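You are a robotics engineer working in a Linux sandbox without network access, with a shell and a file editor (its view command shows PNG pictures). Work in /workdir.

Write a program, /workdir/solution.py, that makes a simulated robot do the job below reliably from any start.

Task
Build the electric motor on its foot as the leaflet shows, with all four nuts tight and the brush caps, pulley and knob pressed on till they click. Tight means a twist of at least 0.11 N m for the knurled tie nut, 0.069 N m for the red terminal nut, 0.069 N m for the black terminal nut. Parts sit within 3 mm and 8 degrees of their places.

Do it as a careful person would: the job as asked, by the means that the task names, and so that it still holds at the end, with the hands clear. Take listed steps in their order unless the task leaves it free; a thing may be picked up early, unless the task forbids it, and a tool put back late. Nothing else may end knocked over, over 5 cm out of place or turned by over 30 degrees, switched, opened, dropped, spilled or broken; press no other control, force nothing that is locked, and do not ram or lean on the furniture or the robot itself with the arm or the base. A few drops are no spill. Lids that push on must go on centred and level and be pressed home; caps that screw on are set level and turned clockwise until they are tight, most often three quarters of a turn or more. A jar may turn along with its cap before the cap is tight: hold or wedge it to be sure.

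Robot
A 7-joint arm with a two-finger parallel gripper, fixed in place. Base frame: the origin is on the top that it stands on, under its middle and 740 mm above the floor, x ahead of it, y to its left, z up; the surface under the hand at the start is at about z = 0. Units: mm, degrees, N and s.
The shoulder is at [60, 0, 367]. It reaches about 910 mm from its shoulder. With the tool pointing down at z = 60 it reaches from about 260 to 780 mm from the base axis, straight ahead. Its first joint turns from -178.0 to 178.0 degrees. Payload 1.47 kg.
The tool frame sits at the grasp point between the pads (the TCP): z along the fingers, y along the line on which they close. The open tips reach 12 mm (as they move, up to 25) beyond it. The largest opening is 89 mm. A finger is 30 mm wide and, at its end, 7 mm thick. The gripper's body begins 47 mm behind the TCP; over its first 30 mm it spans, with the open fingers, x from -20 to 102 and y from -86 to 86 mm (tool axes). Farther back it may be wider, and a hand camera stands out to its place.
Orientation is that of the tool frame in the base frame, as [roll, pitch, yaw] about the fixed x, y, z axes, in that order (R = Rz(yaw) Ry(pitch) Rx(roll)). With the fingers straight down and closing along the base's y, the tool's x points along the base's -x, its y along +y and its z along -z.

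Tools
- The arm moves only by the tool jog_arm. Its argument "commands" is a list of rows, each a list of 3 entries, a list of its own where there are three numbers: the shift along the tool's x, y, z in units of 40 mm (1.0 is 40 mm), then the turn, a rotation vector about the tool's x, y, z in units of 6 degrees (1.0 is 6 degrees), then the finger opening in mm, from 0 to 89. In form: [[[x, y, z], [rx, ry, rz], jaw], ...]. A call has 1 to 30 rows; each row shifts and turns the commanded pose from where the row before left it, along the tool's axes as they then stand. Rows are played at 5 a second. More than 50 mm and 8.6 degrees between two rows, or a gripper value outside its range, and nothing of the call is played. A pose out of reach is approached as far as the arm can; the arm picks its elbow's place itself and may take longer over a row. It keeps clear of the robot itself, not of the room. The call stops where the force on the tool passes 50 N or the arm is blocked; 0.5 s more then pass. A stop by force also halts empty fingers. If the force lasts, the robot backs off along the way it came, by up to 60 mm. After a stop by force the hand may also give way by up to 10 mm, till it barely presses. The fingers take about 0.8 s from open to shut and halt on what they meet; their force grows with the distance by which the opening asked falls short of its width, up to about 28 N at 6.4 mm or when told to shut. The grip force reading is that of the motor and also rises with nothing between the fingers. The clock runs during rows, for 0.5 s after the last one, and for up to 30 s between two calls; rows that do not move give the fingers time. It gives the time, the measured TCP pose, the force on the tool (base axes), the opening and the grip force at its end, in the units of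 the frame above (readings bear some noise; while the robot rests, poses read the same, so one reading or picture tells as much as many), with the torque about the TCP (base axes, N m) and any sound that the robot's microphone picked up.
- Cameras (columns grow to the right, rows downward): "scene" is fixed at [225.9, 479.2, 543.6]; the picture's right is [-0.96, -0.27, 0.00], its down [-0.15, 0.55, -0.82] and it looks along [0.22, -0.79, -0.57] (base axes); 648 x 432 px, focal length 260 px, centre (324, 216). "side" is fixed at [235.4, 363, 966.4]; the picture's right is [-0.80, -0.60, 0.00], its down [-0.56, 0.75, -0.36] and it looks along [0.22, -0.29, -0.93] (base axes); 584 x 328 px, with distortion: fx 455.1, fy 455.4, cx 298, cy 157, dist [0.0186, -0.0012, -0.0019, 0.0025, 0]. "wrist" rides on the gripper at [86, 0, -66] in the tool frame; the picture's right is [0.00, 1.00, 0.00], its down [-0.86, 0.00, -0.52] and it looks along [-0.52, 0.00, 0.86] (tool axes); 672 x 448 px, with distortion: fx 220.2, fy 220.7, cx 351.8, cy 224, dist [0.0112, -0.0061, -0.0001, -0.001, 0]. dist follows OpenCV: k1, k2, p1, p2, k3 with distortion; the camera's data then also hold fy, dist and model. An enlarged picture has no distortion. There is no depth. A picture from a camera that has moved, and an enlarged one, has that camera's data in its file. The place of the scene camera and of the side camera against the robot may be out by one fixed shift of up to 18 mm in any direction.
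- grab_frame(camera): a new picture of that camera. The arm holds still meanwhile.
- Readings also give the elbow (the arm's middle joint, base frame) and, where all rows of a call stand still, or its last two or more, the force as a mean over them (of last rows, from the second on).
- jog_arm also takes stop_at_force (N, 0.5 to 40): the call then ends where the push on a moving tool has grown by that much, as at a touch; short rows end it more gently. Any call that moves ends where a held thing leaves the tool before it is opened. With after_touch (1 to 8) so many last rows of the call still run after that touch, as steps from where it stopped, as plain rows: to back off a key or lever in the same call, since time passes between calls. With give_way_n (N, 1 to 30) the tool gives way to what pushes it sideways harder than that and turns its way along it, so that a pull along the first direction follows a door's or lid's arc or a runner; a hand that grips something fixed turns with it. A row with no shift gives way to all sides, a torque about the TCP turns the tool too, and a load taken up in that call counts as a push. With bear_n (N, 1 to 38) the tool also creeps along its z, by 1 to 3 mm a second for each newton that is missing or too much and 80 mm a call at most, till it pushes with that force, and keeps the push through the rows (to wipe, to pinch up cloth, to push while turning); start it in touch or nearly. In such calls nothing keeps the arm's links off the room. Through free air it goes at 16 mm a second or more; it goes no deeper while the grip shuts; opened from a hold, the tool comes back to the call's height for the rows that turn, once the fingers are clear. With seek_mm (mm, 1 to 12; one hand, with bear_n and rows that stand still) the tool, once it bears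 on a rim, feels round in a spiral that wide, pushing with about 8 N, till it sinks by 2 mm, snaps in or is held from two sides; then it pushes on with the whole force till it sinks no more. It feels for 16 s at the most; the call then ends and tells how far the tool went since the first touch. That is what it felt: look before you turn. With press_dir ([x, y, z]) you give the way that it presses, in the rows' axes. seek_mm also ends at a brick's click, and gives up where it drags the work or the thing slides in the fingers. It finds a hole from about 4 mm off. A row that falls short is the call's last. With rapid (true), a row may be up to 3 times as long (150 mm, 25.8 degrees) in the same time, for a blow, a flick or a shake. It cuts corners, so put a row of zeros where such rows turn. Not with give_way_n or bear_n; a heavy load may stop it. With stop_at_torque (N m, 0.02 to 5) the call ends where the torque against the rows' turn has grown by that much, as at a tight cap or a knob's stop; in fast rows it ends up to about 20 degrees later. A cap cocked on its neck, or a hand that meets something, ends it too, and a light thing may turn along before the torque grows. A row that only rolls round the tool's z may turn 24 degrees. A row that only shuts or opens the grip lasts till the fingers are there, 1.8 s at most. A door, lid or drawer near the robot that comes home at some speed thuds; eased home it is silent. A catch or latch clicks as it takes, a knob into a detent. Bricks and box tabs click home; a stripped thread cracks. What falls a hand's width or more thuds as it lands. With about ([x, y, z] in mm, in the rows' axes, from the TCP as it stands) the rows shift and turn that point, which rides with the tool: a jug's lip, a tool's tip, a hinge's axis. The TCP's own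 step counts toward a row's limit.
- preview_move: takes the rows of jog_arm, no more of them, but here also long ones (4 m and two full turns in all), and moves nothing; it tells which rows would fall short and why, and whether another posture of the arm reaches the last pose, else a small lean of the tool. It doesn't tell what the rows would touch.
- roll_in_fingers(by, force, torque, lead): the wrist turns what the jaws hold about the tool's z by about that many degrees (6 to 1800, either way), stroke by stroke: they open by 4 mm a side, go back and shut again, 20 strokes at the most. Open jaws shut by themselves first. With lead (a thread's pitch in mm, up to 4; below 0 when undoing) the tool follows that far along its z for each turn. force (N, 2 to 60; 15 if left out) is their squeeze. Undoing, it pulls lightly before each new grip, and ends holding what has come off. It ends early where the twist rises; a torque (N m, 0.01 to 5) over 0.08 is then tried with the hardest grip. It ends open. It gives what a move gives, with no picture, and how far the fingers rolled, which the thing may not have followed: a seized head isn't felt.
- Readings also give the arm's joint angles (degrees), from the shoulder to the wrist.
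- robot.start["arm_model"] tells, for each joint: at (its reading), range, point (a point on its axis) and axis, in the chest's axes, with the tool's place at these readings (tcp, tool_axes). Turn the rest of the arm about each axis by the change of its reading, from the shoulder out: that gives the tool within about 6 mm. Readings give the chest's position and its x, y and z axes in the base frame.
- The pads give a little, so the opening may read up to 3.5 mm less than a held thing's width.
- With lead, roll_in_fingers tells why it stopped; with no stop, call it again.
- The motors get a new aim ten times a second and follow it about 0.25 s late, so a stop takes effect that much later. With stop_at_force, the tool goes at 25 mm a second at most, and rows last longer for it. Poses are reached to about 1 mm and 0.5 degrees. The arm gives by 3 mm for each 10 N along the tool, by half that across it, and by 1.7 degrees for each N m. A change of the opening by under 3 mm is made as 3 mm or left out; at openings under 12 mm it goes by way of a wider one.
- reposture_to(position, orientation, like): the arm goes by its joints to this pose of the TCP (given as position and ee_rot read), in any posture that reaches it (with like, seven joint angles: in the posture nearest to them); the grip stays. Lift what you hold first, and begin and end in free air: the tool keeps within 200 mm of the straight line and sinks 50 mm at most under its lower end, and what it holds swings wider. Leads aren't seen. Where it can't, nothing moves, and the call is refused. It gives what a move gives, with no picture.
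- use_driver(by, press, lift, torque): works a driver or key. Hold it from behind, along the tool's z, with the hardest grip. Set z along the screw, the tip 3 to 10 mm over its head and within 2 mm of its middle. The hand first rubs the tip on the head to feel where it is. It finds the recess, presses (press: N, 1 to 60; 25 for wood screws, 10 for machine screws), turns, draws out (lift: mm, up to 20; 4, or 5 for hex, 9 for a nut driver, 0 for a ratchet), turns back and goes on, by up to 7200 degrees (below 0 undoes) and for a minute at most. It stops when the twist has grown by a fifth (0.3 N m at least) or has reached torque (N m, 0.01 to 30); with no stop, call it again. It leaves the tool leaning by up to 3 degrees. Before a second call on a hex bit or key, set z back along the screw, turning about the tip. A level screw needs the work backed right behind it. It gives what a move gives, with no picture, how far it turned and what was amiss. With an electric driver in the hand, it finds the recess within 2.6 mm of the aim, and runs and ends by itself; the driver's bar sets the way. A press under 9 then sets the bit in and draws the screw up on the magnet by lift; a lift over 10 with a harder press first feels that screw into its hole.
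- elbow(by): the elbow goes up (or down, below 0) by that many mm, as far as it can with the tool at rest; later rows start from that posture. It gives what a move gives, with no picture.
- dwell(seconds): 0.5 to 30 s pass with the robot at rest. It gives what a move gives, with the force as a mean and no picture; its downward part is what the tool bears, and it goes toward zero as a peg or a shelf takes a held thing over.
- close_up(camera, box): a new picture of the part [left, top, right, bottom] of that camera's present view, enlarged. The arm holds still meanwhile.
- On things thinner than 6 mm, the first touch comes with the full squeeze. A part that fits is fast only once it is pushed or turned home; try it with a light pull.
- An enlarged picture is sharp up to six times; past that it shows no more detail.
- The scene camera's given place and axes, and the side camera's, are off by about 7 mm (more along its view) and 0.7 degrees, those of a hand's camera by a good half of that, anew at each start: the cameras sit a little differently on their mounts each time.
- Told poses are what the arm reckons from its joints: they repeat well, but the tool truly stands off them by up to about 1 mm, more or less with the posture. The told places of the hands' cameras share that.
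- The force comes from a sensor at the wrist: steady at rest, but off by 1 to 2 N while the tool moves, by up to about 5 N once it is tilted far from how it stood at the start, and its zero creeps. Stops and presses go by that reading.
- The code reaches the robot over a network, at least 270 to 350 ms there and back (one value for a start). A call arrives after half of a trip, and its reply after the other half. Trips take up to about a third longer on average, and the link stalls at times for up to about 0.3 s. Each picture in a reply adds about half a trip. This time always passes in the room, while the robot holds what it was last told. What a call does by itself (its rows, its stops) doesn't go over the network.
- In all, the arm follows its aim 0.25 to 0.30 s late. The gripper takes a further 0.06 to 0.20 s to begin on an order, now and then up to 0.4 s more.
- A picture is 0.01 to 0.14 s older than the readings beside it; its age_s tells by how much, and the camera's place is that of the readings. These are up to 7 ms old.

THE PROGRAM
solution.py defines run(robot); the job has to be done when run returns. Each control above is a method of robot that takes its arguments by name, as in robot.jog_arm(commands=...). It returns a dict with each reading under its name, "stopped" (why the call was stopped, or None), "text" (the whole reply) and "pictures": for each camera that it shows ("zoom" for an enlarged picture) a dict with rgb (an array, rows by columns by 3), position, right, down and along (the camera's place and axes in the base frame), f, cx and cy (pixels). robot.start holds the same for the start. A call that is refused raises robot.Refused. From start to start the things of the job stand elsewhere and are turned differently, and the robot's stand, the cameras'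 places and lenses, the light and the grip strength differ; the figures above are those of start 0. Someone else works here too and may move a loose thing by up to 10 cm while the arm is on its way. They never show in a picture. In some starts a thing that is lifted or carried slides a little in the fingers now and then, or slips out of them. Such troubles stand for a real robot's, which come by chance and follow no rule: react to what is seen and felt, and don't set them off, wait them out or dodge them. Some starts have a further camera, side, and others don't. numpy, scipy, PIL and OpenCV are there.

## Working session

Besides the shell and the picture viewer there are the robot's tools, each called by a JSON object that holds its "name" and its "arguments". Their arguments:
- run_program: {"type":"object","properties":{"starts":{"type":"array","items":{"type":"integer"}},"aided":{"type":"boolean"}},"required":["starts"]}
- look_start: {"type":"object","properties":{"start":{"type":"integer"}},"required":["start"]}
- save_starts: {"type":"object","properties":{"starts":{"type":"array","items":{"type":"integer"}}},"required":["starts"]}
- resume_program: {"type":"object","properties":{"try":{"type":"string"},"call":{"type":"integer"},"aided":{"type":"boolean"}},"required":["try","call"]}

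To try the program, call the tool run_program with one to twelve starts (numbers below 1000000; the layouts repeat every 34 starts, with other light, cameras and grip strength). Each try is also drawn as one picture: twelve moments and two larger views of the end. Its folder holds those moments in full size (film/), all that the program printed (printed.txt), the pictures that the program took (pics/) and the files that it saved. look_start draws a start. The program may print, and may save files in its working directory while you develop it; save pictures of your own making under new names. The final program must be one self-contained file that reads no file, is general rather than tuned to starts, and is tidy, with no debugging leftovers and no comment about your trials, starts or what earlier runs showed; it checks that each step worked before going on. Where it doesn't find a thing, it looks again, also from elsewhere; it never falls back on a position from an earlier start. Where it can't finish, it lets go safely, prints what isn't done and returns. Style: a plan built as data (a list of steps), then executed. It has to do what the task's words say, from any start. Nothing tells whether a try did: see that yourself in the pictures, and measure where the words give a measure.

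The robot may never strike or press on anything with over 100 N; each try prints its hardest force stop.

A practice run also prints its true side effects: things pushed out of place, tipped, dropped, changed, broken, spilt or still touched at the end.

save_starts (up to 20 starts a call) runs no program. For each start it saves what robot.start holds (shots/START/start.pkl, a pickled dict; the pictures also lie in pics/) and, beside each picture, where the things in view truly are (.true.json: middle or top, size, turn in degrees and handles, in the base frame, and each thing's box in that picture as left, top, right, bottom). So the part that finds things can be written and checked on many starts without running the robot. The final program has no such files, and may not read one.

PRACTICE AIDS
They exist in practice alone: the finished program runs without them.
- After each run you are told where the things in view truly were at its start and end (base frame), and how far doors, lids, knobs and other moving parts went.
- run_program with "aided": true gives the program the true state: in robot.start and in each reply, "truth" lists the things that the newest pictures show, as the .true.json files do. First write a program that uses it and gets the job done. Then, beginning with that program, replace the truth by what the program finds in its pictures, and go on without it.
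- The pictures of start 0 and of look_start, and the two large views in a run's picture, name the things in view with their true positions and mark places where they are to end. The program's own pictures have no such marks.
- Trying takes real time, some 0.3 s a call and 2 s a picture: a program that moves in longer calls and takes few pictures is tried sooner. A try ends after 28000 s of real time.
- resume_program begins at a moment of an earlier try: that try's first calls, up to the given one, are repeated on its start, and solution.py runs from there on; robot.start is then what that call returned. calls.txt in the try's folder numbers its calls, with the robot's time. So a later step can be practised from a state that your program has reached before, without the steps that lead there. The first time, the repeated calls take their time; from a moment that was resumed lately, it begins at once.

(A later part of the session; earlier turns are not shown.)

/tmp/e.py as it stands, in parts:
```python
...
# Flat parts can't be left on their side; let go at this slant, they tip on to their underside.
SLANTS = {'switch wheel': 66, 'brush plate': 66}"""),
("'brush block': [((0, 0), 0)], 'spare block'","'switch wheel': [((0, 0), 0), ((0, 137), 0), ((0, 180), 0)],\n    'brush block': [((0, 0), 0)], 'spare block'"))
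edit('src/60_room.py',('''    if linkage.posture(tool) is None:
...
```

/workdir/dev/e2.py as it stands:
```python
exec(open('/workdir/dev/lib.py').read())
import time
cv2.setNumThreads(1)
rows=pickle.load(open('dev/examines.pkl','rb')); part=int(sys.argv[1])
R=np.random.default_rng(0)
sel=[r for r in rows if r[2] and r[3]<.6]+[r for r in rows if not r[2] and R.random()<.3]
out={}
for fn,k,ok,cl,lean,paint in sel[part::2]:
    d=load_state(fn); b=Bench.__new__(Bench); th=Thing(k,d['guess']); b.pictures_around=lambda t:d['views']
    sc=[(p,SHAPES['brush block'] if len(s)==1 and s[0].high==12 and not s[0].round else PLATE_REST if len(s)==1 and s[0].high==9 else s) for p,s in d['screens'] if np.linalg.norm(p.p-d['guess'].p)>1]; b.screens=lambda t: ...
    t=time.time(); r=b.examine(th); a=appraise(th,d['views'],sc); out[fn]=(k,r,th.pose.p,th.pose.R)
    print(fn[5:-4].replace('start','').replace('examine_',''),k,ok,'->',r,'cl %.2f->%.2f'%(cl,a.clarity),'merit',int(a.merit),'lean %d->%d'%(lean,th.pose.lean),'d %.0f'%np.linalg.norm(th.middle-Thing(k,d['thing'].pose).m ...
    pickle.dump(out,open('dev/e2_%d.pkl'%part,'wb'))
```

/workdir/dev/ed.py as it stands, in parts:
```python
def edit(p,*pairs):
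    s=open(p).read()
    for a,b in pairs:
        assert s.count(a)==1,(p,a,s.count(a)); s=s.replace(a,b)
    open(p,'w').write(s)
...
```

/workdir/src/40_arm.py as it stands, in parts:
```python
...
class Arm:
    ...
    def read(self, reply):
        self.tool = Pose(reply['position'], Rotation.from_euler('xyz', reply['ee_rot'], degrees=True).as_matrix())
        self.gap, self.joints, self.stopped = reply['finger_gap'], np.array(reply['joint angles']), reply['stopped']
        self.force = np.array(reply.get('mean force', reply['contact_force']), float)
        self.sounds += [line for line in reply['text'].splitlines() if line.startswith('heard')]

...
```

```bash
cd /workdir && cat src/40_arm.py src/45_eye.py src/70_survey.py
```

```text
# ---------------------------------------------------------------- the arm

WIDEST = 89.0
TWIST_LIMIT = 160.0


class Trouble(Exception):
    """A step did not work out as planned."""


def tip_reach(gap):
    """How far the finger tips reach beyond the TCP at this opening."""
    return np.sqrt(55.0 ** 2 - (gap / 2 - 9) ** 2) - 30.0


def hand_boxes(gap, narrowest=None):
    """The hand as boxes [low corner, high corner] in the tool frame, over a range of openings."""
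    narrowest = gap if narrowest is None else narrowest
    inner, outer = narrowest / 2, gap / 2
    tip, short = max(tip_reach(gap), tip_reach(narrowest)), min(tip_reach(gap), tip_reach(narrowest))
    finger = [(16, 0, 7, 11, 0), (16, 0, 15, 43, 10.5), (15, 2, 20, 53, 42), (15, 2, 36, 76, 51), (8, 30, 55, 100, 60)]
    boxes = []
    for x, near, far, back, front in finger:
        boxes.append([(-x, inner + near, short - back), (x, outer + far, tip - front)])
        boxes.append([(-x, -outer - far, short - back), (x, -inner - near, tip - front)])
    return np.array(boxes + [[(-28, -53, -90), (28, 53, -47)], [(-39, -53, -160), (39, 53, -90)],
                             [(-63, -19, -130), (-30, 19, -88)], [(74, -18, -110), (116, 18, -70)],
                             [(30, -8, -140), (90, 8, -92)], [(-46, -46, -300), (46, 46, -160)]], float)


def hand_solids(gap):
    return [Solid(slab(*(high - low)[:2]), low[2], high[2], (low + high)[:2] / 2) for low, high in hand_boxes(gap)[:11]]


@lru_cache(maxsize=None)
def hand_points(gap, narrowest):
    """Points on those faces of the hand that can meet something under it."""
    points = []
    for low, high in hand_boxes(gap, narrowest):
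        step = 2.0 if high[2] > -20 else 3.8 if high[2] > -130 else 9.0
        x, y, z = [spread(a, b, step) for a, b in zip(low, high)]
        points += [lattice(x, y, z[-1:]).reshape(-1, 3), lattice(x[[0, -1]], y, z[::2]).reshape(-1, 3)]
    return np.vstack(points)


def swing_of(tool):
    """The rotation vector, level, that leans a tool pointing straight down into this one."""
    axis = np.cross(-UP, tool.R[:, 2])
    return unit(axis) * np.degrees(np.arctan2(np.linalg.norm(axis), -tool.R[2, 2]))


def heading_of(tool):
    return bearing((turn(-swing_of(tool)) @ tool.R)[:, 0])


def postures_between(first, last):
    return first + spread(0, 1, 2.5 / max(np.abs(last - first)[:-1].max(), 25))[:, None] * (last - first)


class Linkage:
    """What the arm's joints can do."""

    def __init__(self, start):
        model, chest = start['arm_model'], Pose(start['chest position'], np.transpose(start['chest axes']))
        self.at, self.limits = np.array(model['at']), np.array(model['range'])
        self.points, self.axes = chest(model['point']), np.array(model['axis']) @ chest.R.T
        self.tool = chest * Pose(model['tcp'], np.transpose(model['tool_axes']))
        self.shoulder, elbow, wrist = self.points[[1, 3, 5]]
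        self.longest = np.linalg.norm(elbow - self.shoulder) + np.linalg.norm(wrist - elbow)
        self.hand_length = (self.tool.p - wrist) @ self.axes[6]
        self.wrist_offset = np.linalg.norm(np.cross(self.tool.p - wrist, self.axes[6]))

    def place(self, joints):
        """The tool's pose and the joints' points and axes in this posture."""
        carry, points, axes = Pose(), [], []
        for point, axis, change in zip(self.points, self.axes, joints - self.at):
            points.append(carry(point))
            axes.append(carry.R @ axis)
            swung = turn(axis * change)
            carry = carry * Pose(point - swung @ point, swung)
        return carry * self.tool, np.array(points), np.array(axes)

    def posture(self, tool, near=None):
        """The joint angles for a pose, near those given or with elbow and wrist rolled least; None if there are none."""
        first = vec(self.bearing_of(self.wrist_of(tool)), 20, 0, 110, 0, 50, -self.twist_of(tool)) if near is None else near
        joints, stiffness = first, np.array([0, 0, 60.0, 0, 30.0, 0, 0])
        for _ in range(40):
            now, points, axes = self.place(joints)
            miss = vec(tool.p - now.p, 200 * np.radians(turn_of(tool.R @ now.R.T)))
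            slopes = np.hstack([np.cross(axes, now.p - points), 200 * axes])
            step = np.degrees(np.linalg.solve(slopes @ slopes.T + np.diag(stiffness + 40),
                                              slopes @ miss - stiffness * np.radians(joints - first)))
            joints = joints + step / max(1, np.abs(step).max() / 25)
            if np.abs(step).max() < 0.3:
                break
        within = (joints > self.limits[:, 0] + 4).all() and (joints < self.limits[:, 1] - 4).all()
        return joints if np.linalg.norm(miss) < 4 and (within or near is not None) else None

    def forearm(self, joints):
        """Points around the forearm's sides and underside."""
        elbow, wrist = self.place(joints)[1][[3, 5]]
        line = wrist + np.linspace(0, 1, 12)[:, None] * (elbow - wrist)
        return (line[:, None] + np.vstack([with_z(ring(50, 8), -20), [0, 0, -55]])).reshape(-1, 3)

    def bearing_of(self, point):
        return bearing(point - self.shoulder)

    def twist_of(self, tool):
        """The camera's side against the way out from the shoulder; the last joint can't pass 180 degrees."""
        return wrap(heading_of(tool) - self.bearing_of(tool.p))

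    def wrist_of(self, tool):
        out, along = spin(self.bearing_of(tool.p))[:, 0], tool.R[:, 2]
        return tool.p - self.hand_length * along - self.wrist_offset * unit(out - (out @ along) * along)

    def slack(self, tool):
        """By how much the arm could still stretch at this pose, and fold without the elbow swinging far back."""
        span = self.wrist_of(tool) - self.shoulder
        nearest = 125 + 0.6 * np.clip(span[2] + 50, 0, 260)
        return self.longest - 6 - np.linalg.norm(span), span @ spin(self.bearing_of(tool.p))[:, 0] - nearest

    def within_reach(self, tool):
        """The nearest pose, in or out from the shoulder, that the arm reaches with ease."""
        out = spin(self.bearing_of(tool.p))[:, 0]
        for _ in range(150):
            stretch, fold = self.slack(tool)
            if stretch > 4 and fold > 0:
                break
            tool = tool.shifted(out * (3 if fold <= 0 else -3))
        return tool


class Arm:
    """Moves the hand through poses of the base frame and keeps the latest readings."""

    def __init__(self, robot):
        self.robot, self.linkage, self.sounds = robot, Linkage(robot.start), []
        self.read(robot.start)
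        self.aim, self.jaw = self.tool, min(self.gap, WIDEST)

    def read(self, reply):
        self.tool = Pose(reply['position'], Rotation.from_euler('xyz', reply['ee_rot'], degrees=True).as_matrix())
        self.gap, self.joints, self.stopped = reply['finger_gap'], np.array(reply['joint angles']), reply['stopped']
        self.force = np.array(reply.get('mean force', reply['contact_force']), float)
        self.sounds += [line for line in reply['text'].splitlines() if line.startswith('heard')]

    def rows(self, path, step):
        """Rows of jog_arm through a path of poses, finger openings (numbers) and pauses (None)."""
        rows, here = [], self.aim
        for item in path:
            if not isinstance(item, Pose):
                self.jaw = self.jaw if item is None else float(np.clip(item, 0, WIDEST))
                rows.append([[0, 0, 0], [0, 0, 0], self.jaw])
                continue
            start, (shift, angle) = here, here.apart(item)
            count = int(max(1, np.ceil(shift / step), np.ceil(angle / 8.3)))
            for i in range(count):
                there = start.towards(item, (i + 1) / count)
                rows.append([(here.inside(there.p) / 40).tolist(), (turn_of(here.R.T @ there.R) / 6).tolist(), self.jaw])
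                here = there
        return rows, here

    def play(self, *path, step=40.0, bound=False, **options):
        """Goes along the path. Returns whether the arm got to its end unstopped.

        In free air the measured pose corrects the reckoning of the commanded one; not so where the hand is bound.
        """
        rows, goal = self.rows(path, step)
        for i in range(0, len(rows), 30):
            self.read(self.robot.jog_arm(commands=rows[i:i + 30], **options))
            if self.stopped:
                break
        shift, angle = goal.apart(self.tool)
        arrived = not self.stopped and shift < 6 and angle < 3
        self.aim = goal.towards(self.tool, 0 if options or bound else 0.25) if arrived else self.tool
        return arrived

    def go(self, *path, **manner):
        """Goes along a path on which nothing is to be met."""
        if not self.play(*path, **manner):
            raise Trouble('the arm was held up on its way')

    def bear(self, force, rows, *path, **options):
        """Presses straight down with this force, however the hand leans: for so many rows, then along the path."""
        self.play(*[None] * rows, *path, bear_n=force, press_dir=(-self.tool.R[2]).tolist(), **options)
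        self.aim = self.tool

    def back_off(self, height):
        """Goes straight up out of a touch."""
        self.play(self.aim.raised(height), None, step=6)
        self.aim = self.tool

    def settle(self, goal, within=0.45):
        """Brings the measured pose close to the goal; the joints stick a little, so each try starts from above."""
        for _ in range(3):
            miss = goal.p - self.tool.p
            if np.linalg.norm(miss[:2]) < within and abs(miss[2]) < 0.8 and goal.apart(self.tool)[1] < 0.45:
                break
            aim = Pose(self.aim.p + 0.7 * miss, turn(0.7 * turn_of(goal.R @ self.tool.R.T)) @ self.aim.R)
            self.play(aim.raised(3), aim, None)

    def swing(self, goal):
        """Goes by the joints to the goal, through air that is known to be free, and takes the upright posture."""
        like = self.linkage.posture(goal)
        if like is None:
            raise Trouble('a pose is out of reach')
        angles = Rotation.from_matrix(goal.R).as_euler('xyz', degrees=True)
        try:
            self.read(self.robot.reposture_to(position=goal.p.tolist(), orientation=angles.tolist(), like=like.tolist()))
            self.aim = self.tool
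        except self.robot.Refused:
            self.go(*[self.linkage.place(joints)[0] for joints in postures_between(self.joints, like)[1:-1]], goal)
        if self.stopped:
            raise Trouble('the arm was held up on its way')
# ---------------------------------------------------------------- the cameras

class Eye:
    """Takes pictures and knows how the hand's camera sits."""

    def __init__(self, robot, arm):
        self.robot, self.arm, self.mount = robot, arm, Pose()
        self.wide = {name: View(picture) for name, picture in robot.start['pictures'].items()}
        self.seat = arm.tool.inverse() * self.wide['wrist'].told

    def camera_at(self, tool):
        return tool * self.seat * self.mount

    def view_of(self, picture, camera):
        if camera != 'wrist':
            return View(picture)
        return View(picture, self.mount, [(self.arm.tool, hand_solids(self.arm.gap))])

    def frame(self, camera='wrist'):
        return self.view_of(self.robot.grab_frame(camera=camera)['pictures'][camera], camera)

    def enlarged(self, middle, zoom, camera='wrist'):
        size = self.wide[camera].size
        half = size / zoom / 2
        middle = np.clip(middle, half, size - half)
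        reply = self.robot.close_up(camera=camera, box=vec(middle - half, middle + half).round(2).tolist())
        return self.view_of(reply['pictures']['zoom'], camera)

    def look_at(self, point, span, camera='wrist'):
        """A close-up that shows at least this many millimetres around the point, top to bottom."""
        wide = self.wide[camera]
        pose = self.camera_at(self.arm.tool) if camera == 'wrist' else wide.camera
        zoom = np.clip(wide.size[1] * pose.inside(point)[2] / (wide.focal[0] * span), 1.05, 6)
        return self.enlarged(wide.project(point, pose) + 0.5, zoom, camera)

    def stance(self, point, height, heading, lean=0.0, back=40.0):
        """A pose for looking at a point: the camera's side at this heading, the TCP that far back from the point."""
        axes = pointing_down(heading) @ turn([0, lean, 0])
        return self.arm.linkage.within_reach(Pose(point - axes @ [back, 0, height], axes))
# ---------------------------------------------------------------- looking the bench over

def locate_foot(arm, eye):
    """Finds the foot in the room's cameras, then measures it and the hand camera's mount from several sides."""
    guesses = [(likeness, name, pose) for name, view in eye.wide.items() for likeness, pose in guess_feet(view)]
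    for _, name, guess in sorted(guesses, key=lambda guess: -guess[0]):
        view = eye.look_at(guess([0, 0, PLATE_TOP]), 200, name)
        foot = lay_on_holes(view, guess)
        if len(find_holes(view, foot)[0]) >= 15:
            break
    else:
        raise Trouble('the foot is not to be seen')
    arm.play(arm.linkage.within_reach(arm.tool.at_height(max(arm.tool.p[2], SKY + 50))))
    views = []
    for height, twist, lean in ((SKY, 100, 0), (150, 100, 0), (170, 50, 20), (150, 0, 0), (170, -50, -20), (150, -100, 0)):
        top = foot([0, 0, PLATE_TOP])
        arm.swing(eye.stance(top, height, arm.linkage.bearing_of(top) + twist, lean, -20 if views else 0))
        views.append(eye.look_at(top, 170))
        if len(views) == 1:
            foot, eye.mount, _ = fit_foot(views, foot, eye.mount)
    foot, eye.mount, _ = fit_foot(views, foot, eye.mount)
    return foot, views


def overhead(linkage, room, point):
    """The pose nearest to high over a point of the bench that leaves the arm at ease."""
    shifts = lattice(*[np.arange(-320, 321, 40)] * 2).reshape(-1, 2)
    for shift in sorted(shifts, key=np.linalg.norm):
        spot = vec(point[:2] + shift, SKY)
        tool = Pose(spot, pointing_down(linkage.bearing_of(spot)))
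        if min(linkage.slack(tool)) > 4 and room.around(tool(hand_points(WIDEST, WIDEST))) >= room.MARGINS[0]:
            return tool
    raise Trouble('a part of the bench is out of sight')


Finding = namedtuple('Finding', 'merit clarity pose')


class Bench:
    """What stands where, kept up to date by looking."""

    WHOLE = lattice(spread(-380, 300, 170), spread(-220, 200, 140))
    NEARBY = lattice([-70, 70], [-55, 55])
    KIT = [step.part for step in PLAN] + ['brush block', 'spare block']

    def __init__(self, arm, eye):
        self.arm, self.eye, self.last_seen = arm, eye, None
        self.loose, self.built, self.doubted, self.taken = [], [], [], []
        self.foot, views = locate_foot(arm, eye)
        tiles = self.tiles(self.WHOLE, Room(self.foot))
        views += best_views(tiles, self.foot([0, 0, PLATE_TOP]), 6)
        self.foot, eye.mount, counts = fit_foot(views, self.foot, eye.mount)
        if sum(count > 30 for count in counts) < 5:
            raise Trouble('the foot could not be measured')
        for view in tiles:
            view.camera = view.told * eye.mount
        self.colour = bench_colour(self.foot, tiles)
        mosaic = Mosaic(self.foot, tiles, self.colour)
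        self.range = Room.cover(np.add(slab(1040, 640), [-20, -40]))
        self.take_stock(mosaic)
        self.ground = mosaic.ground(self.loose)
        self.range &= self.ground <= (90 if self.missing() else 0)

    def tiles(self, grid, room):
        """Close-ups from high above of the bench around these points of the foot's frame."""
        tiles, points = [], self.foot(with_z(np.vstack([row[::(-1) ** i] for i, row in enumerate(grid)]), 0))
        for point in points[STAND[0].beyond(points[:, :2]) > -50]:
            try:
                travel(self.arm, room, overhead(self.arm.linkage, Room(self.foot), point), WIDEST)
            except Trouble as trouble:
                print(f'A look is left out: {trouble}.')
                continue
            tiles.append(self.eye.look_at(point, 260))
        if not tiles:
            raise Trouble('the bench cannot be looked at')
        return tiles

    def missing(self):
        kinds = list(self.KIT)
        for thing in self.loose + self.built:
            if thing.kind in kinds:
                kinds.remove(thing.kind)
        return kinds

    def take_stock(self, mosaic):
        """Strikes off the things that the mosaic doesn't bear out and adds the missing ones that it shows."""
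        for thing in [thing for thing in self.loose if not in_block(thing) and not mosaic.bears_out(thing)]:
            self.take(thing)
        if 'brush block' in self.missing():
            self.loose = [thing for thing in self.loose if not in_block(thing)]
        others = [kind for kind in self.missing() if kind != 'carbon brush']
        found = mosaic.find(others, self.loose + self.built, self.doubted, self.range)
        self.loose += found + [Thing('carbon brush', block.pose * flat(x, 0, 4))
                               for block in found if block.kind == 'brush block' for x in BRUSH_HOLES]
        brushes = [kind for kind in self.missing() if kind == 'carbon brush']
        self.loose += mosaic.find(brushes, self.loose + self.built, self.doubted, self.range)

    def search(self, grid):
        known = list(self.loose)
        self.take_stock(Mosaic(self.foot, self.tiles(grid, self.room()), self.colour))
        for thing in self.loose:
            thing.unsure |= thing not in known

    def take(self, thing):
        """Notes that a thing is no longer where it stood."""
        self.loose.remove(thing)
        self.taken.append(Thing(thing.kind, thing.pose))

    def miss(self, point):
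        """Notes where something went missing."""
        self.last_seen = self.foot.inside(point)[:2]

    def doubt(self, thing):
        """Notes that a thing and its surroundings need another look."""
        thing.unsure = True
        self.miss(thing.pose.p)

    def locate(self, kind):
        """A loose thing of this kind. What has gone missing is looked for nearby, then all over the bench."""
        grids = [self.WHOLE, self.WHOLE + [60, -60]]
        for _ in range(8):
            if self.last_seen is not None:
                self.search(self.last_seen + self.NEARBY)
            self.last_seen = None
            while kind in self.missing() and grids:
                self.search(grids.pop(0))
            things = [thing for thing in self.loose if thing.kind == kind]
            if not things:
                break
            thing = min(things, key=lambda thing: (not thing.unsure, np.linalg.norm(thing.pose.p - self.foot.p)))
            if not thing.unsure or self.examine(thing):
                return thing
            self.take(thing)
            self.doubted.append(thing)
            self.miss(thing.pose.p)
        raise Trouble('it is not to be seen')

    def bodies(self, but=None):
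        rests = [(gone.pose.at_height(0), PLATE_REST) for gone in self.taken
                 if gone.kind == 'brush plate' and gone.pose.p[2] > 5]
        return [(self.foot, FOOT)] + rests + [thing.body for thing in self.loose + self.built if thing is not but]

    def room(self, but=None):
        return Room(self.foot, self.ground, self.bodies(but))

    def screens(self, thing):
        """The bodies that might hide a part of this thing."""
        return [(pose, solids) for pose, solids in self.bodies(thing) if np.linalg.norm(pose.p - thing.pose.p) < 170]

    def picture_of(self, thing, margin=22):
        return self.eye.look_at(thing.middle, 1.2 * np.ptp(skin_of(thing.kind), axis=0).max() + margin)

    def pictures_around(self, thing):
        """Close-ups of a thing from up to three sides, each from as near as there is room."""
        linkage, room, views = self.arm.linkage, self.room(), []
        top = vec(thing.middle[:2], thing.pose(skin_of(thing.kind))[:, 2].max())
        outward, body = linkage.bearing_of(top), hand_points(40, 40)
        for twist in (110, 0, -110):
            stances = (Pose(top, spin(outward) @ turn([0, -lean, 0]) @ pointing_down(twist)) * Pose(-height * UP)
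                       for height in range(55, 260, 20) for lean in (0, 25, -25, 45))
            stance = next((tool for tool in stances if min(linkage.slack(tool)) > 4 and room.around(tool(body), 10) >= 6
                           and approachable(linkage, room, tool, body)), None)
            if stance:
                travel(self.arm, room, stance, 40)
                views.append(self.picture_of(thing, 30))
        return views

    def fit(self, thing, views, freedom, reach):
        return fit_edges(views, thing.solids, thing.pose, freedom, steps_from(reach), self.screens(thing))

    def gauge(self, thing, view, lowest, highest):
        """How much higher than thought the thing is, within these bounds, and how clearly that is seen."""
        rises, screens = spread(lowest, highest, 0.5), self.screens(thing)
        sights = [sharpness(view, thing.solids, thing.pose.raised(rise), screens) for rise in rises]
        clarity = [sharp @ telling / (telling.sum() + 3) for sharp, telling in sights]
        return rises[np.argmax(clarity)], max(clarity)

    def examine(self, thing):
        """Measures from several sides how a thing has come to rest. Returns whether it is there at all."""
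        views, screens, kind, guess = self.pictures_around(thing), self.screens(thing), thing.kind, thing.pose
        if not views:
            return False
        guesses = [guess.shifted(vec(shift, 0)) for shift in [(0, 0), *ring(6, 6)]]
        best = likeliest(kind, views, screens, guesses)
        if best.clarity < 0.55:
            others = tumbles(thing, views) if thing.grip.closing is None else other_rests(thing)
            best = likeliest(kind, views, screens, [best.pose, *others], 4)
        if kind not in ALIKE_ENDS + ('armature',):
            other = likeliest(kind, views, screens, [end_for_end(kind, best.pose, shift) for shift in (0, -4, 4)]
                                   + [end_for_end(kind, pose) for pose in guesses])
            best = likeliest(kind, views, screens, [best.pose, end_for_end(kind, other.pose)])
            best = other if other.merit > best.merit + 0.04 * abs(best.merit) else best
        elif best.pose.lean > 120:
            best = best._replace(pose=end_for_end(kind, best.pose))
        best = appraise(Thing(kind, squared_up(Thing(kind, best.pose))), views, screens)
        thing.unsure = best.clarity < 0.42
        thing.pose = guess if thing.unsure else best.pose
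        return not thing.unsure


def appraise(thing, views, screens):
    """How well the pictures bear a thing out where it is."""
    sharp = np.hstack([sharpness(view, thing.solids, thing.pose, screens)[0] for view in views])
    sharp = sharp * ends_match(thing, views, screens)
    if thing.clashes(screens):
        return Finding(-1000, 0, thing.pose)
    return Finding((sharp - 0.35).sum(), sharp.sum() / (len(sharp) + 3), thing.pose)


def likeliest(kind, views, screens, guesses, reach=2.5):
    """The pose near any of the guesses that suits the pictures best, and how well."""
    def fitted(guess, reach):
        pose = fit_edges(views, SHAPES[kind], guess, [3, 3, 3, 8, 8, 8], steps_from(reach), screens).pose
        return appraise(Thing(kind, pose), views, screens)

    best = max((fitted(guess, reach) for guess in guesses), key=lambda finding: finding.merit)
    for reach in (4, 2.5, 1.5):
        best = max(best, fitted(best.pose, reach), key=lambda finding: finding.merit)
    return best


def other_rests(thing):
    """The poses in which a thing might rest at about the same spot."""
    kind, skin, poses = thing.kind, skin_of(thing.kind), []
    for tilt, _ in RESTS[kind]:
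        rest = resting(kind, tilt, thing.pose(skin)[:, 2].min())
        rest = rest.shifted(vec(-rest(skin.mean(0))[:2], 0))
        poses += [flat(*thing.middle[:2], 0, yaw) * rest for yaw in range(0, 360, 20)]
    return poses


def tumbles(thing, views, count=16):
    """Poses near a round thing's own, tilted any way, in which its outline is seen best."""
    middle, size = skin_of(thing.kind).mean(0), max(solid.radius for solid in thing.solids)
    shifts = lattice(*[np.linspace(-1, 1, 15)] * 3).reshape(-1, 3)
    shifts = shifts[np.linalg.norm(shifts, axis=1) <= 1] * (8 + 0.7 * size)
    scales = [view.scale(thing.middle) for view in views]
    fields = [smoothed(edge_field(cv2.resize(view.tone(0.3 * scale), None, fx=1 / scale, fy=1 / scale)), 1.2)
              for view, scale in zip(views, scales)]
    found = []
    for axis in directions(int(120 + 20 * size)):
        axes = turn(np.degrees(np.arccos(axis[2])) * unit(np.cross(UP, axis)))
        pose, score = Pose(thing.middle - axes @ middle, axes), np.zeros(len(shifts))
        for view, scale, field in zip(views, scales, fields):
            points, normals = view.edges(thing.solids, pose, 1 + size / 5)
            cells = np.int32((view.project(pose(points) + shifts[:, None]) + 0.5) / scale)
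            edges = field.take(cells @ [1, field.shape[1]], mode='clip')
            score += (edges @ np.complex64(normals @ [1j, 1]).conj() ** 2).real
        found.append((score.max(), pose.shifted(shifts[score.argmax()])))
    return [pose for _, pose in sorted(found, key=lambda entry: -entry[0])[:count]]


def in_block(thing):
    return thing.kind == 'carbon brush' and thing.pose.lean < 8 and abs(thing.pose.p[2] - 4) < 1.8


def squared_up(thing):
    """The thing's pose, set exactly upright, level or on the bench where it nearly is so."""
    pose, skin = thing.pose, skin_of(thing.kind)
    off = wrap(pose.lean, 90)
    if abs(off) < 150 / np.ptp(skin, axis=0).max() ** 1.2:
        axes = turn(off * unit(np.cross(pose.R[:, 2], UP))) @ pose.R
        pose = Pose(thing.middle - axes @ skin.mean(0), axes)
    lowest = pose(skin)[:, 2].min()
    return pose.raised(-lowest) if abs(lowest) < 1.8 else pose
```

```bash
cd /workdir && cat src/65_find.py; cat dev/hooks.py dev/x_sab.py; cat build.sh dev.sh
```

```text
# ---------------------------------------------------------------- finding things in pictures

class Thing:
    """A part of the kit and where it is. An unsure one wants a closer look; shunned are the holds that failed on it."""

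    def __init__(self, kind, pose, unsure=False):
        self.kind, self.pose, self.solids, self.unsure = kind, pose, SHAPES[kind], unsure
        self.grip, self.shunned = GRIPS.get(kind), []

    @property
    def body(self):
        return self.pose, self.solids

    @property
    def middle(self):
        return self.pose(skin_of(self.kind).mean(0))

    @property
    def round(self):
        """Whether it looks the same however it is turned on the bench."""
        return abs(self.pose.R[2, 2]) > 0.99 and all(solid.round for solid in self.solids)

    @property
    def upright(self):
        return self.pose.lean < 1

    def shadow(self):
        """Its outline on the bench."""
        return Solid(cv2.convexHull(np.float32(self.pose(skin_of(self.kind))[:, :2]))[:, 0], 0, 0)

    def repeats(self, other):
        return (self.kind == other.kind and np.linalg.norm(self.middle - other.middle) < 3
                and abs(self.pose.R[:, 2] @ other.pose.R[:, 2]) > 0.95)

    def clashes(self, bodies):
        """Whether it would reach into the bench or into one of these (pose, solids) pairs."""
        skin = self.pose(skin_of(self.kind))
        depths = [solid.depth(pose.inside(skin)) for pose, solids in bodies for solid in solids]
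        return skin[:, 2].min() < -2.2 or np.mean(np.max(depths, 0, initial=0) > 2.2) > 0.03

    def overlaps(self, other):
        """Whether the two would take up the same room."""
        for one, two in ((self, other), (other, self)):
            points = two.pose.inside(0.75 * one.pose(skin_of(one.kind)) + 0.25 * one.middle)
            if np.mean(np.min([solid.distance(points) for solid in two.solids], 0) < 0.4) > 0.3:
                return True
        return False


@lru_cache(maxsize=None)
def skin_of(kind):
    step = max(solid.radius for solid in SHAPES[kind]) ** 0.5 * 0.8
    return np.vstack([solid.skin(step) for solid in SHAPES[kind]])


def resting(kind, tilt=(0, 0), level=0.0):
    """The pose of a thing tilted by this rotation vector with its lowest point on the level."""
    axes = turn(vec(tilt[:2], 0))
    return Pose((level - (skin_of(kind) @ axes[2]).min()) * UP, axes)


def end_for_end(kind, pose, shift=0):
    """The pose in which a part takes up the same room with its ends changed over."""
    return pose * Pose((skin_of(kind)[:, 2].max() + shift) * UP, turn([0, 180, 0]))


class Mosaic:
    """A stretch of the bench from above, a cell to the millimetre, put together from several close-ups."""

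    def __init__(self, foot, views, bench):
        self.foot, self.views, self.bench = foot, views, bench
        spans = np.vstack([self.footprint(view, 0) for view in views])
        self.corner = np.maximum(spans.min(0), Room.CORNER).astype(int)
        self.size = np.minimum(spans.max(0), Room.CORNER + Room.SIZE).astype(int) - self.corner
        self.sights = [self.sight(view) for view in views]

    @staticmethod
    def frame(view):
        return np.float32([[0, 0], [1, 0], [1, 1], [0, 1]] * (view.size - 1))

    def footprint(self, view, z):
        return self.foot.inside(view.on_level(self.frame(view), z))[:, :2]

    def laid_flat(self, view, image, z):
        """The cells that a picture covers at this height, and the image in them."""
        outline = self.footprint(view, z) - self.corner
        low = np.clip(outline.min(0), 0, self.size - 8).astype(int)
        high = np.clip(outline.max(0), low + 8, self.size).astype(int)
        mapping = cv2.getPerspectiveTransform(self.frame(view), np.float32(outline - low)[:, ::-1].copy())
        return tuple(map(slice, low, high)), cv2.warpPerspective(image, mapping, (high - low)[::-1].tolist())

    @staticmethod
    def sight(view):
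        """Which pixels look past the hand and the robot's stand."""
        pixels = lattice(*[spread(0, side - 1, 8) for side in view.size[::-1]])[..., ::-1]
        blocked = hidden(view.on_level(pixels.reshape(-1, 2), 1), view.eye, view.screens + [(Pose(), ROBOT)], 1.0)
        sight = cv2.resize(np.float32(~blocked.reshape(pixels.shape[:2])), view.size.tolist())
        return cv2.erode(sight, disc(5), borderValue=0)

    @lru_cache(maxsize=8)
    def field(self, z):
        """The field of the edges that lie at this height."""
        total, count = np.zeros(self.size, np.complex64), np.zeros(self.size, np.float32)
        for view, sight in zip(self.views, self.sights):
            cells, tone = self.laid_flat(view, view.tone(0.8), z)
            seen = self.laid_flat(view, sight, z)[1]
            total[cells] += seen * edge_field(tone)
            count[cells] += seen
        return smoothed(total / np.maximum(count, 1), 0.9)

    def seeds(self, kind, rest, where, count):
        """The poses of a thing, resting so and within the mask where, whose outline from above is seen best."""
        solids, eye = SHAPES[kind], rest.inside(5000 * UP)
        reach = np.linalg.norm(rest(skin_of(kind))[:, :2], axis=1).max()
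        edges = [edge for solid in solids for edge in solid.edges(eye, max(2, reach / 9))]
        points, ways = np.vstack([edge[0] for edge in edges]), np.vstack([edge[1] for edge in edges]) @ rest.R.T
        keep = ~hidden(points, eye, [(Pose(), solids)]) & (np.abs(ways[:, 2]) < 0.8)
        points, ways = rest(points[keep]), ways[keep]
        turning = not Thing(kind, rest).round
        stride = 2 if turning else 1
        cells = np.argwhere(where[::stride, ::stride]) * stride
        levels = 4 * np.round(points[:, 2] / 4 - 0.01)
        fields, row = {z: self.field(z) for z in set(levels)}, [self.size[1], 1]
        spots, best, best_yaw = cells @ row, -1.0, 0.0
        for yaw in np.arange(0, 360, min(180 / reach, 12) if turning else 360):
            score = 0
            for z, point, way in zip(levels, points @ spin(yaw).T, unit(ways[:, :2]) @ spin(yaw)[:2, :2].T):
                edge = fields[z].take(spots + int(np.round(point[:2]) @ row), mode='clip')
                score = score + (edge * np.complex64(complex(way[1], way[0]) ** 2)).real
            best_yaw, best = np.where(score > best, yaw, best_yaw), np.maximum(best, score)
        found = []
        while len(found) < count and np.max(best, initial=0) > 0.04 * len(points):
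            top = best.argmax()
            found.append((best[top], Thing(kind, self.foot * flat(*cells[top] + self.corner, 0, best_yaw[top]) * rest)))
            best = np.where(np.linalg.norm(cells - cells[top], axis=1) < 9, 0, best)
        return found

    def candidates(self, kind, rest, where):
        """Likely things of a kind that rest in this way, each with its likeness from 0 to 1."""
        seeds = self.seeds(kind, rest, where, 30)
        if kind == 'carbon brush':
            seeds += [(score, Thing(kind, end_for_end(kind, thing.pose))) for score, thing in seeds]
        seeds = [(thing, score, best_views(self.views, thing.middle)) for score, thing in seeds]
        seeds = [(score * looks(thing, views, self.bench), thing, views) for thing, score, views in seeds if views]
        return [(self.rate(thing, views), thing) for _, thing, views in sorted(seeds, key=lambda seed: -seed[0])[:5]]

    def rate(self, thing, views):
        """Sets the thing where the pictures have it, and tells its likeness."""
        freedom = [2, 2, 0, 0, 0, 0 if thing.round else 4]
        fits = [fit_edges([view], thing.solids, thing.pose, freedom, (2.5, 1.5, 0.8)) for view in views]
        thing.pose = max(fits, key=lambda fit: fit.support).pose
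        return np.mean([fit.support for fit in fits]) * looks(thing, views, self.bench)

    def bears_out(self, thing):
        """Whether the thing is still there, as far as these pictures can tell."""
        views = best_views(self.views, thing.middle)
        return not views or self.rate(Thing(thing.kind, thing.pose), views) > 0.2

    def find(self, wanted, known, doubted, within):
        """Things of the wanted kinds (a list, with repeats) within a mask, apart from known and doubted ones.

        It looks for things standing on the bench, then for fallen ones, then on top of other things.
        """
        wanted, found = list(wanted), []
        window = tuple(map(slice, self.corner - Room.CORNER, self.corner - Room.CORNER + self.size))
        marked = within[window] & (cv2.dilate(np.uint8(np.abs(self.field(12)) > 0.15), disc(20)) > 0)
        pool, off_foot = [], ~(Room.cover(FOOT[0].corners) | Room.cover(FOOT[2].corners))[window]
        for rests, least, on_top in ((slice(1), 0.45, False), (slice(1, None), 0.45, False), (slice(None), 0.2, True)):
            bodies = [(self.foot, FOOT)] + [thing.body for thing in known + found]
            tops = np.round(Room(self.foot, 0, bodies).levels[3][window])
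            levels = [z for z in np.unique(tops) if 0 < z < 70 and (tops == z).sum() > 250] if on_top else [0]
            for kind in sorted(set(wanted)):
                for level in levels:
                    where = marked & (tops == level if on_top else off_foot)
                    for tilt, rise in RESTS[kind][rests]:
                        pool += self.candidates(kind, resting(kind, tilt, level + rise), where)
            for likeness, thing in sorted(pool, key=lambda entry: -entry[0]):
                if (likeness > least and thing.kind in wanted and not any(map(thing.overlaps, known + found))
                        and not any(map(thing.repeats, doubted))):
                    thing.unsure = likeness < 0.4 or on_top or not thing.upright
                    wanted.remove(thing.kind)
                    found.append(thing)
        return found

    def bare(self):
        """The cells of the room's map in which some picture shows plain bench."""
        bare = np.zeros(self.size, bool)
        for view, sight in zip(self.views, self.sights):
            tone = view.tone(1.5)
            steep = np.linalg.norm(np.dstack([cv2.Sobel(tone, -1, 1, 0), cv2.Sobel(tone, -1, 0, 1)]), axis=-1) / 8
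            tint = opponent(np.exp(tone) - 24) - self.bench
            patches, _ = ndimage.label((steep < 0.03) & (np.abs(tint) < [0.8, 0.05, 0.05]).all(-1) & (sight > 0.5))
            large = np.bincount(patches.ravel()) > 0.03 * patches.size
            cells, plain = self.laid_flat(view, np.float32(large[patches] & (patches > 0)), 0)
            bare[cells] |= plain > 0.5
        before = self.corner - Room.CORNER
        return np.pad(bare, np.transpose([before, Room.SIZE - before - self.size]))

    def ground(self, things):
        """Safe heights for all that is neither bench nor one of the things: the leaflets and other kits."""
        known = Room(self.foot, 0, [(self.foot, FOOT)] + [thing.body for thing in things]).levels[0]
        by_stand = cv2.dilate(np.uint8(Room.cover(self.foot.inside(with_z(STAND[0].corners, 0)))), disc(70)) > 0
        clutter = np.uint8(~self.bare() & ((known == 0) | (known > SKY)) & ~by_stand)
        clutter = cv2.morphologyEx(clutter, cv2.MORPH_OPEN, disc(5))
        depth = cv2.distanceTransform(clutter, cv2.DIST_L2, 5)
        far = cv2.morphologyEx(clutter * (np.arange(Room.SIZE[1]) + Room.CORNER[1] > 130), cv2.MORPH_OPEN, np.ones((50, 40), np.uint8))
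        run = np.maximum.accumulate(cv2.dilate(far, np.ones((11, 5), np.uint8)), axis=1).cumsum(1)
        return np.float32(np.where(run > 0, np.minimum(1.8 * run, LEAFLET_TOP), clutter * np.minimum(20 + 2 * depth, 160)))


def colours_at(view, points, screens=()):
    """The opponent colours of those of the points that are in plain sight."""
    pixels = view.project(points)
    pixels = pixels[view.holds(pixels) & ~hidden(points, view.eye, view.screens + list(screens))]
    return opponent(view.sample(pixels)) if len(pixels) else np.zeros((0, 3))


def bench_colour(foot, views):
    spots = lattice(spread(-300, 300, 15), spread(-200, 150, 15)).reshape(-1, 2)
    spots = foot(with_z(spots[FOOT[0].beyond(spots) > 15], 0))
    return np.median(np.vstack([colours_at(view, spots) for view in views]), 0)


def paint_match(thing, views, bench):
    """From 0 to 1, how well the colour seen suits the thing's kind; glare in some of the pictures does little harm."""
    due = np.array(PAINTS[thing.kind])
    points = thing.pose(thing.solids[-1].skin(1.2) if thing.kind == 'carbon brush' else skin_of(thing.kind))
    play = np.array([0.45, 0.06, 0.06]) + [0, 0.3, 0.3] * np.abs(due)
    samples = [colours_at(view, points, [thing.body]) for view in views]
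    matches = [np.exp(-0.5 * np.sum(((np.median(colours, 0) - bench - due) / play) ** 2))
               for colours in samples if len(colours) > 5]
    return (np.max(matches) + np.mean(matches)) / 2 * ends_match(thing, views) if matches else 0.0


def ends_match(thing, views, screens=()):
    """From 0 to 1, how clearly a brush's copper end stands out from its carbon; 1 for the other kinds."""
    if thing.kind != 'carbon brush':
        return 1.0
    carbon, copper = [np.vstack([colours_at(view, thing.pose(solid.skin(1.2)), [thing.body, *screens]) for view in views])
                      for solid in thing.solids]
    if min(len(carbon), len(copper)) < 6:
        return 0.0
    lighter, redder, _ = np.median(copper, 0) - np.median(carbon, 0)
    return float(np.clip(min(lighter / 0.2, redder / 0.06), 0, 1))


def looks(thing, views, bench):
    """From 0 to 1, how much the pictures show a thing of this colour with plain bench around it."""
    around, way = thing.shadow().rim(3)
    around = with_z(around + 5 * way[:, ::-1] * [1, -1], 0)
    if thing.pose(skin_of(thing.kind))[:, 2].min() > 10:
        return 0.7 * paint_match(thing, views, bench)
    colours = np.vstack([colours_at(view, around, [thing.body]) for view in views])
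    plain = (np.abs(colours - bench)[:, 1:] < 0.06).all(1).sum() / max(len(colours), 1)
    return paint_match(thing, views, bench) * min(0.3 + plain, 1)


def best_views(views, point, count=3):
    """The pictures that show a point nearest to their middle."""
    pixels = [view.project(point) for view in views]
    shown = [(np.abs(pixel / view.size - 0.5).max(), i) for i, (view, pixel) in enumerate(zip(views, pixels))
             if view.holds(pixel, 12) and not hidden(point[None], view.eye, view.screens + [(Pose(), ROBOT)])[0]]
    return [views[i] for _, i in sorted(shown)[:count]]
# dev hooks: log to trace.txt, overlays to o/, states for resuming
import traceback
_T=open('trace.txt','w'); _S={}
def tr(*a):
    print('#%d t%d'%(_S['spy'].n,_S['spy'].t),*[np.round(x,2) if isinstance(x,(float,np.floating,np.ndarray)) else x for x in a],file=_T); _T.flush()
def hook(cls,name,before=None,after=None):
    f=getattr(cls,name) if cls else globals()[name]
    def g(*a,**k):
        if before: before(*a,**k)
        r=f(*a,**k)
        if after: after(r,*a,**k)
        return r
    if cls: setattr(cls,name,g)
    else: globals()[name]=g
import sys
def _fit(r,b,thing,views,freedom,reach):
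    who=sys._getframe(2).f_code.co_name
    if who=='appraise': return
    note('%s_%s'%(thing.kind,who),views[0],[(r.pose,thing.solids)])
    tr('  fit',who,'o%03d'%note.n,'sup',r.support,'n',r.seen,'d',r.pose.p-thing.pose.p,turn_of(r.pose.R@thing.pose.R.T))
hook(Bench,'fit',after=_fit)
def _gauge(r,b,thing,view,lo,hi):
    views=[view]
    who=sys._getframe(2).f_code.co_name
    note('%s_%s'%(thing.kind,who),views[0],[(thing.pose.raised(r[0]),thing.solids)])
    tr('  gauge',who,thing.kind,'o%03d'%note.n,'rise',float(r[0]),'clarity',float(r[1]),'SLIDE' if who=='carry' and r[0]<-1.9 and r[1]>.4 else '')
hook(Bench,'gauge',after=_gauge)
def _around(r,b,thing): _S['around']=r
hook(Bench,'pictures_around',after=_around)
def _ex0(b,thing): _S['ex']=thing.pose
def _examine(r,b,thing):
    if not _S['around']: return tr('  EXAMINE no views',thing.kind)
    vs=_S['around']; sh=appraise(thing,vs,b.screens(thing))
    for v in vs: note('%s_examine'%thing.kind,v,[(thing.pose,thing.solids)]); pass
    tr('  EXAMINE',thing.kind,r,'o%03d'%note.n,'views',len(vs),'clarity',float(sh.clarity),'at',b.foot.inside(thing.pose.p),'lean',thing.pose.lean,'was',b.foot.inside(_S['ex'].p),_S['ex'].lean,'paint',float(paint_match(thing,vs,b.colour)))
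    with open('examine_%03d.pkl'%note.n,'wb') as o: _P(o).dump(dict(views=vs,thing=thing,guess=_S['ex'],screens=b.screens(thing),colour=b.colour,foot=b.foot))
hook(Bench,'examine',before=_ex0,after=_examine)
def _move(r,linkage,room,thing,goals,tilts=None):
    if tilts is not None: return
    hand,park=r or (None,None)
    if hand is not None:
        t=thing.pose*hand; tr('  grip',thing.kind,'at',room.foot.inside(thing.pose.p).round(),'tilt',round(thing.pose.lean),'lean',round(180-hand.lean),'world',round(180-t.lean),'twist',round(linkage.twist_of(t)),'margin',room.around(t(hand_around(thing.grip,OPEN_TO_TAKE))),'touch',touch_of(thing.grip,hand),*(['PARK',room.foot.inside(park.p).round(),'tilt',round(park.lean),'fall',float(park(skin_of(thing.kind))[:,2].min())] if park else []))
    else: tr('  grip none',thing.kind,room.foot.inside(thing.pose.p).round())
hook(None,'choose_move',after=_move)
hook(None,'choose_stroke',after=lambda r,*a:tr('  stroke',5*(len(r)-1)))
def _play(r,arm,*path,**o):
    f=_S.get('fitter')
    if arm.stopped and 'stop_at_torque' not in o or 'bear_n' in o or not r and not arm.stopped or o.get('stop_at_force') in (3,4):
        tr('   play',{k:v for k,v in o.items() if k not in('press_dir','step','bound')},'part',f.bench.foot.inside((arm.tool*f.in_hand).p) if f and f.held else f.bench.foot.inside(arm.tool.p) if f else '','F',arm.force,'gap',arm.gap,str(arm.stopped)[:28],arm.sounds[-1:] or '')
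hook(Arm,'play',after=_play)
def _step(f,step):
    _S['fitter']=f; i=PLAN.index(step); tr('STEP',i,step.part,'sounds',f.arm.sounds or '')
    with open(f'state_{i}.pkl','wb') as o: _P(o).dump(dict(f=f,n=_S['spy'].n,i=i))
class _P(pickle.Pickler):
    def persistent_id(s,o):
        if o is _S['spy']: return 'robot'
        if isinstance(o,type) and o.__module__==Pose.__module__: return 'cls:'+o.__name__
    def reducer_override(s,o):
        if isinstance(o,View): pass
        return NotImplemented
hook(Fitter,'carry_out',before=_step)
def _trouble(s,*a): Exception.__init__(s,*a); f=_S.get('fitter'); tr('TROUBLE',*a,'in',*[sys._getframe(i).f_code.co_name for i in (1,2,3)],*([f.bench.foot.inside(f.arm.tool.p).round(),f.arm.gap,f.arm.stopped] if f else []))
Trouble.__init__=_trouble
def _stock(r,b,m):
    tr('stock missing',b.missing(),'low',[(t.kind,b.foot.inside(t.pose.p).round().tolist(),round(t.pose.lean)) for t in b.loose if t.unsure])
    _S['stock']=_S.get('stock',0)+1
    for v in m.views: pass
    with open('stock_%d.pkl'%_S['stock'],'wb') as o: _P(o).dump(dict(foot=b.foot,colour=b.colour,mount=b.eye.mount,views=[(v.told.p,v.centre,v.screens) for v in m.views],loose=b.loose,built=b.built))
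hook(Bench,'take_stock',after=_stock)
_run=run
def run(robot):
    _S['spy']=spy=Spy(robot)
    if RESUME:
        d=load_state(RESUME,spy); f=d['f']; arm=f.arm; _S['fitter']=f
        if 'EXTRA' in globals(): return EXTRA(f)
        for step in PLAN[d['i']:]: f.carry_out(step)
        return
    _run(spy)
RESUME=None
# practice only: tips / flips / drops a part before its step, then hides it from the program
def _tip(f,thing,tilt):
    b,L=f.bench,f.linkage; room=b.room(thing); kind=thing.kind; body=hand_around(thing.grip,OPEN_TO_TAKE)
    holds=pinches(room,thing) if not thing.upright or GRIPS[kind].closing is not None else plain_holds(room,thing)
    rk=[(d*.1+set_down(thing,h,tilt)[1]+awkwardness(L,room,thing.pose*h,body),h) for d,h in holds if set_down(thing,h,tilt)[1]<12]
    spots=parking_spots(L,room,thing); _R.shuffle(spots)
    for c,h in sorted(rk,key=lambda e:e[0])[:25]:
        if np.isfinite(c) and takeable(L,room,thing,h):
            p=next(parkings(L,room,thing,h,tilt,spots),None)
            if p: f.pick(thing,h); f.park(p); return True
def _drop(f,thing,H):
    arm,b=f.arm,f.bench; hand,_=choose_move(f.linkage,b.room(thing),thing,turned_poses(thing.kind,thing.pose)); f.pick(thing,hand)
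    arm.go(f.linkage.within_reach(arm.aim.raised(H))); d=unit(vec((b.foot.p-arm.aim.p)[:2],0))@spin(_R.uniform(-60,60)); w=GRIPS[thing.kind].width
    rows,goal=arm.rows([arm.aim.shifted(45*d)],15)
    for r in rows[1:]: r[2]=min(w+25,89)
    arm.read(arm.robot.jog_arm(commands=rows)); arm.aim=arm.tool; arm.jaw=min(w+25,89); f.held=None; b.miss(arm.tool.p); f.withdraw()
def _sab(f,step):
    global _R
    b=f.bench; i=PLAN.index(step); _R=np.random.default_rng(int(abs(b.foot.p[0]*100))+i); mode=SAB(i,step,_R)
    if not mode: return
    try:
        thing=b.locate(step.part); tr('SAB',mode,step.part)
        if mode=='drop': return _drop(f,thing,_R.uniform(90,130))
        if not _tip(f,thing,90): return tr('SAB cannot')
        b.examine(thing)
        if mode=='flip' and _tip(f,thing,180): tr('SAB flipped')
        tr('SAB done',b.foot.inside(thing.pose.p),thing.pose.lean)
        b.loose.remove(thing); b.miss(thing.pose.p)
    except Trouble as t: tr('SAB failed',t); f.withdraw()
_co=Fitter.carry_out
def _co2(f,step):
    _S['fitter']=f; _sab(f,step); _co(f,step)
Fitter.carry_out=_co2
#!/bin/bash
# usage: build.sh [extra files appended instead of src/9*]
cd /workdir
if [ $# -eq 0 ]; then files="src/[0-9]*.py"; else files="src/[0-8]*.py $*"; fi
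python3 - $files <<'P'
import sys
open('/workdir/solution.py','w').write('\n\n'.join(open(f).read().strip('\n')+'\n' for f in sys.argv[1:]))
P
python3 -m py_compile solution.py && wc -l solution.py
#!/bin/bash
# dev build: full program + hooks (+ extra files)
cd /workdir && ./build.sh src/90_main.py dev/common.py dev/hooks.py "$@"
```

```bash
cd /workdir && cp -r src src_bak5 && sed -i "s#^edit('src/20_shapes.py',(\"SPARE_GRIPS#edit('src/25_plan.py',(\"SPARE_GRIPS#" /tmp/e.py && python3 - <<'P'
s=open('/tmp/e.py').read()
a='''SLANTS = {'switch wheel': 66, 'brush plate': 66}"""),
("'brush block\''''
assert a in s
s=s.replace(a,'''SLANTS = {'switch wheel': 66, 'brush plate': 66}"""))
edit('src/20_shapes.py',("'brush block\'''')
open('/tmp/e.py','w').write(s)
P
python3 /tmp/e.py && ./build.sh && diff -r src_bak5 src | grep -c '^[<>]'; cat dev/g3.py; grep "False -> True" /tmp/e2_*.txt; wc -l /tmp/e2_*.txt; ps aux | grep e2.py | wc -l
```

```text
2132 solution.py
76
exec(open('/workdir/dev/lib.py').read())
import time
run,i=sys.argv[1],int(sys.argv[2]); f=load_state(f'runs/{run}/state_{i}.pkl')['f']; b=f.bench; L=f.linkage; step=PLAN[i]
if len(sys.argv)>3:
    d=load_state(f'runs/{run}/examine_{sys.argv[3]}.pkl'); th=d['thing']; b.loose=[t for t in b.loose if t.kind!=th.kind or np.linalg.norm(t.pose.p-th.pose.p)>60]+[th]
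else: th=min([t for t in b.loose if t.kind==step.part],key=lambda t:np.linalg.norm(t.pose.p-b.foot.p))
room=b.room(th); t=time.time(); print(choose_move(L,room,th,f.goals(step)),time.time()-t); t=time.time()
tool,shift=choose_slide(L,room,th,f.goals(step)); print(b.foot.inside(th.middle),b.foot.inside(tool.p),180-tool.lean,shift@b.foot.R,th.pose.R[:,2]@b.foot.R,time.time()-t)
/tmp/e2_1.txt:033_88/015 steel spacer False -> True cl 0.11->0.52 merit 581 lean 90->90 d 4 paint 0.94 [-174.  155.    7.] 5s
  34 /tmp/e2_0.txt
  34 /tmp/e2_1.txt
  68 total
3
```

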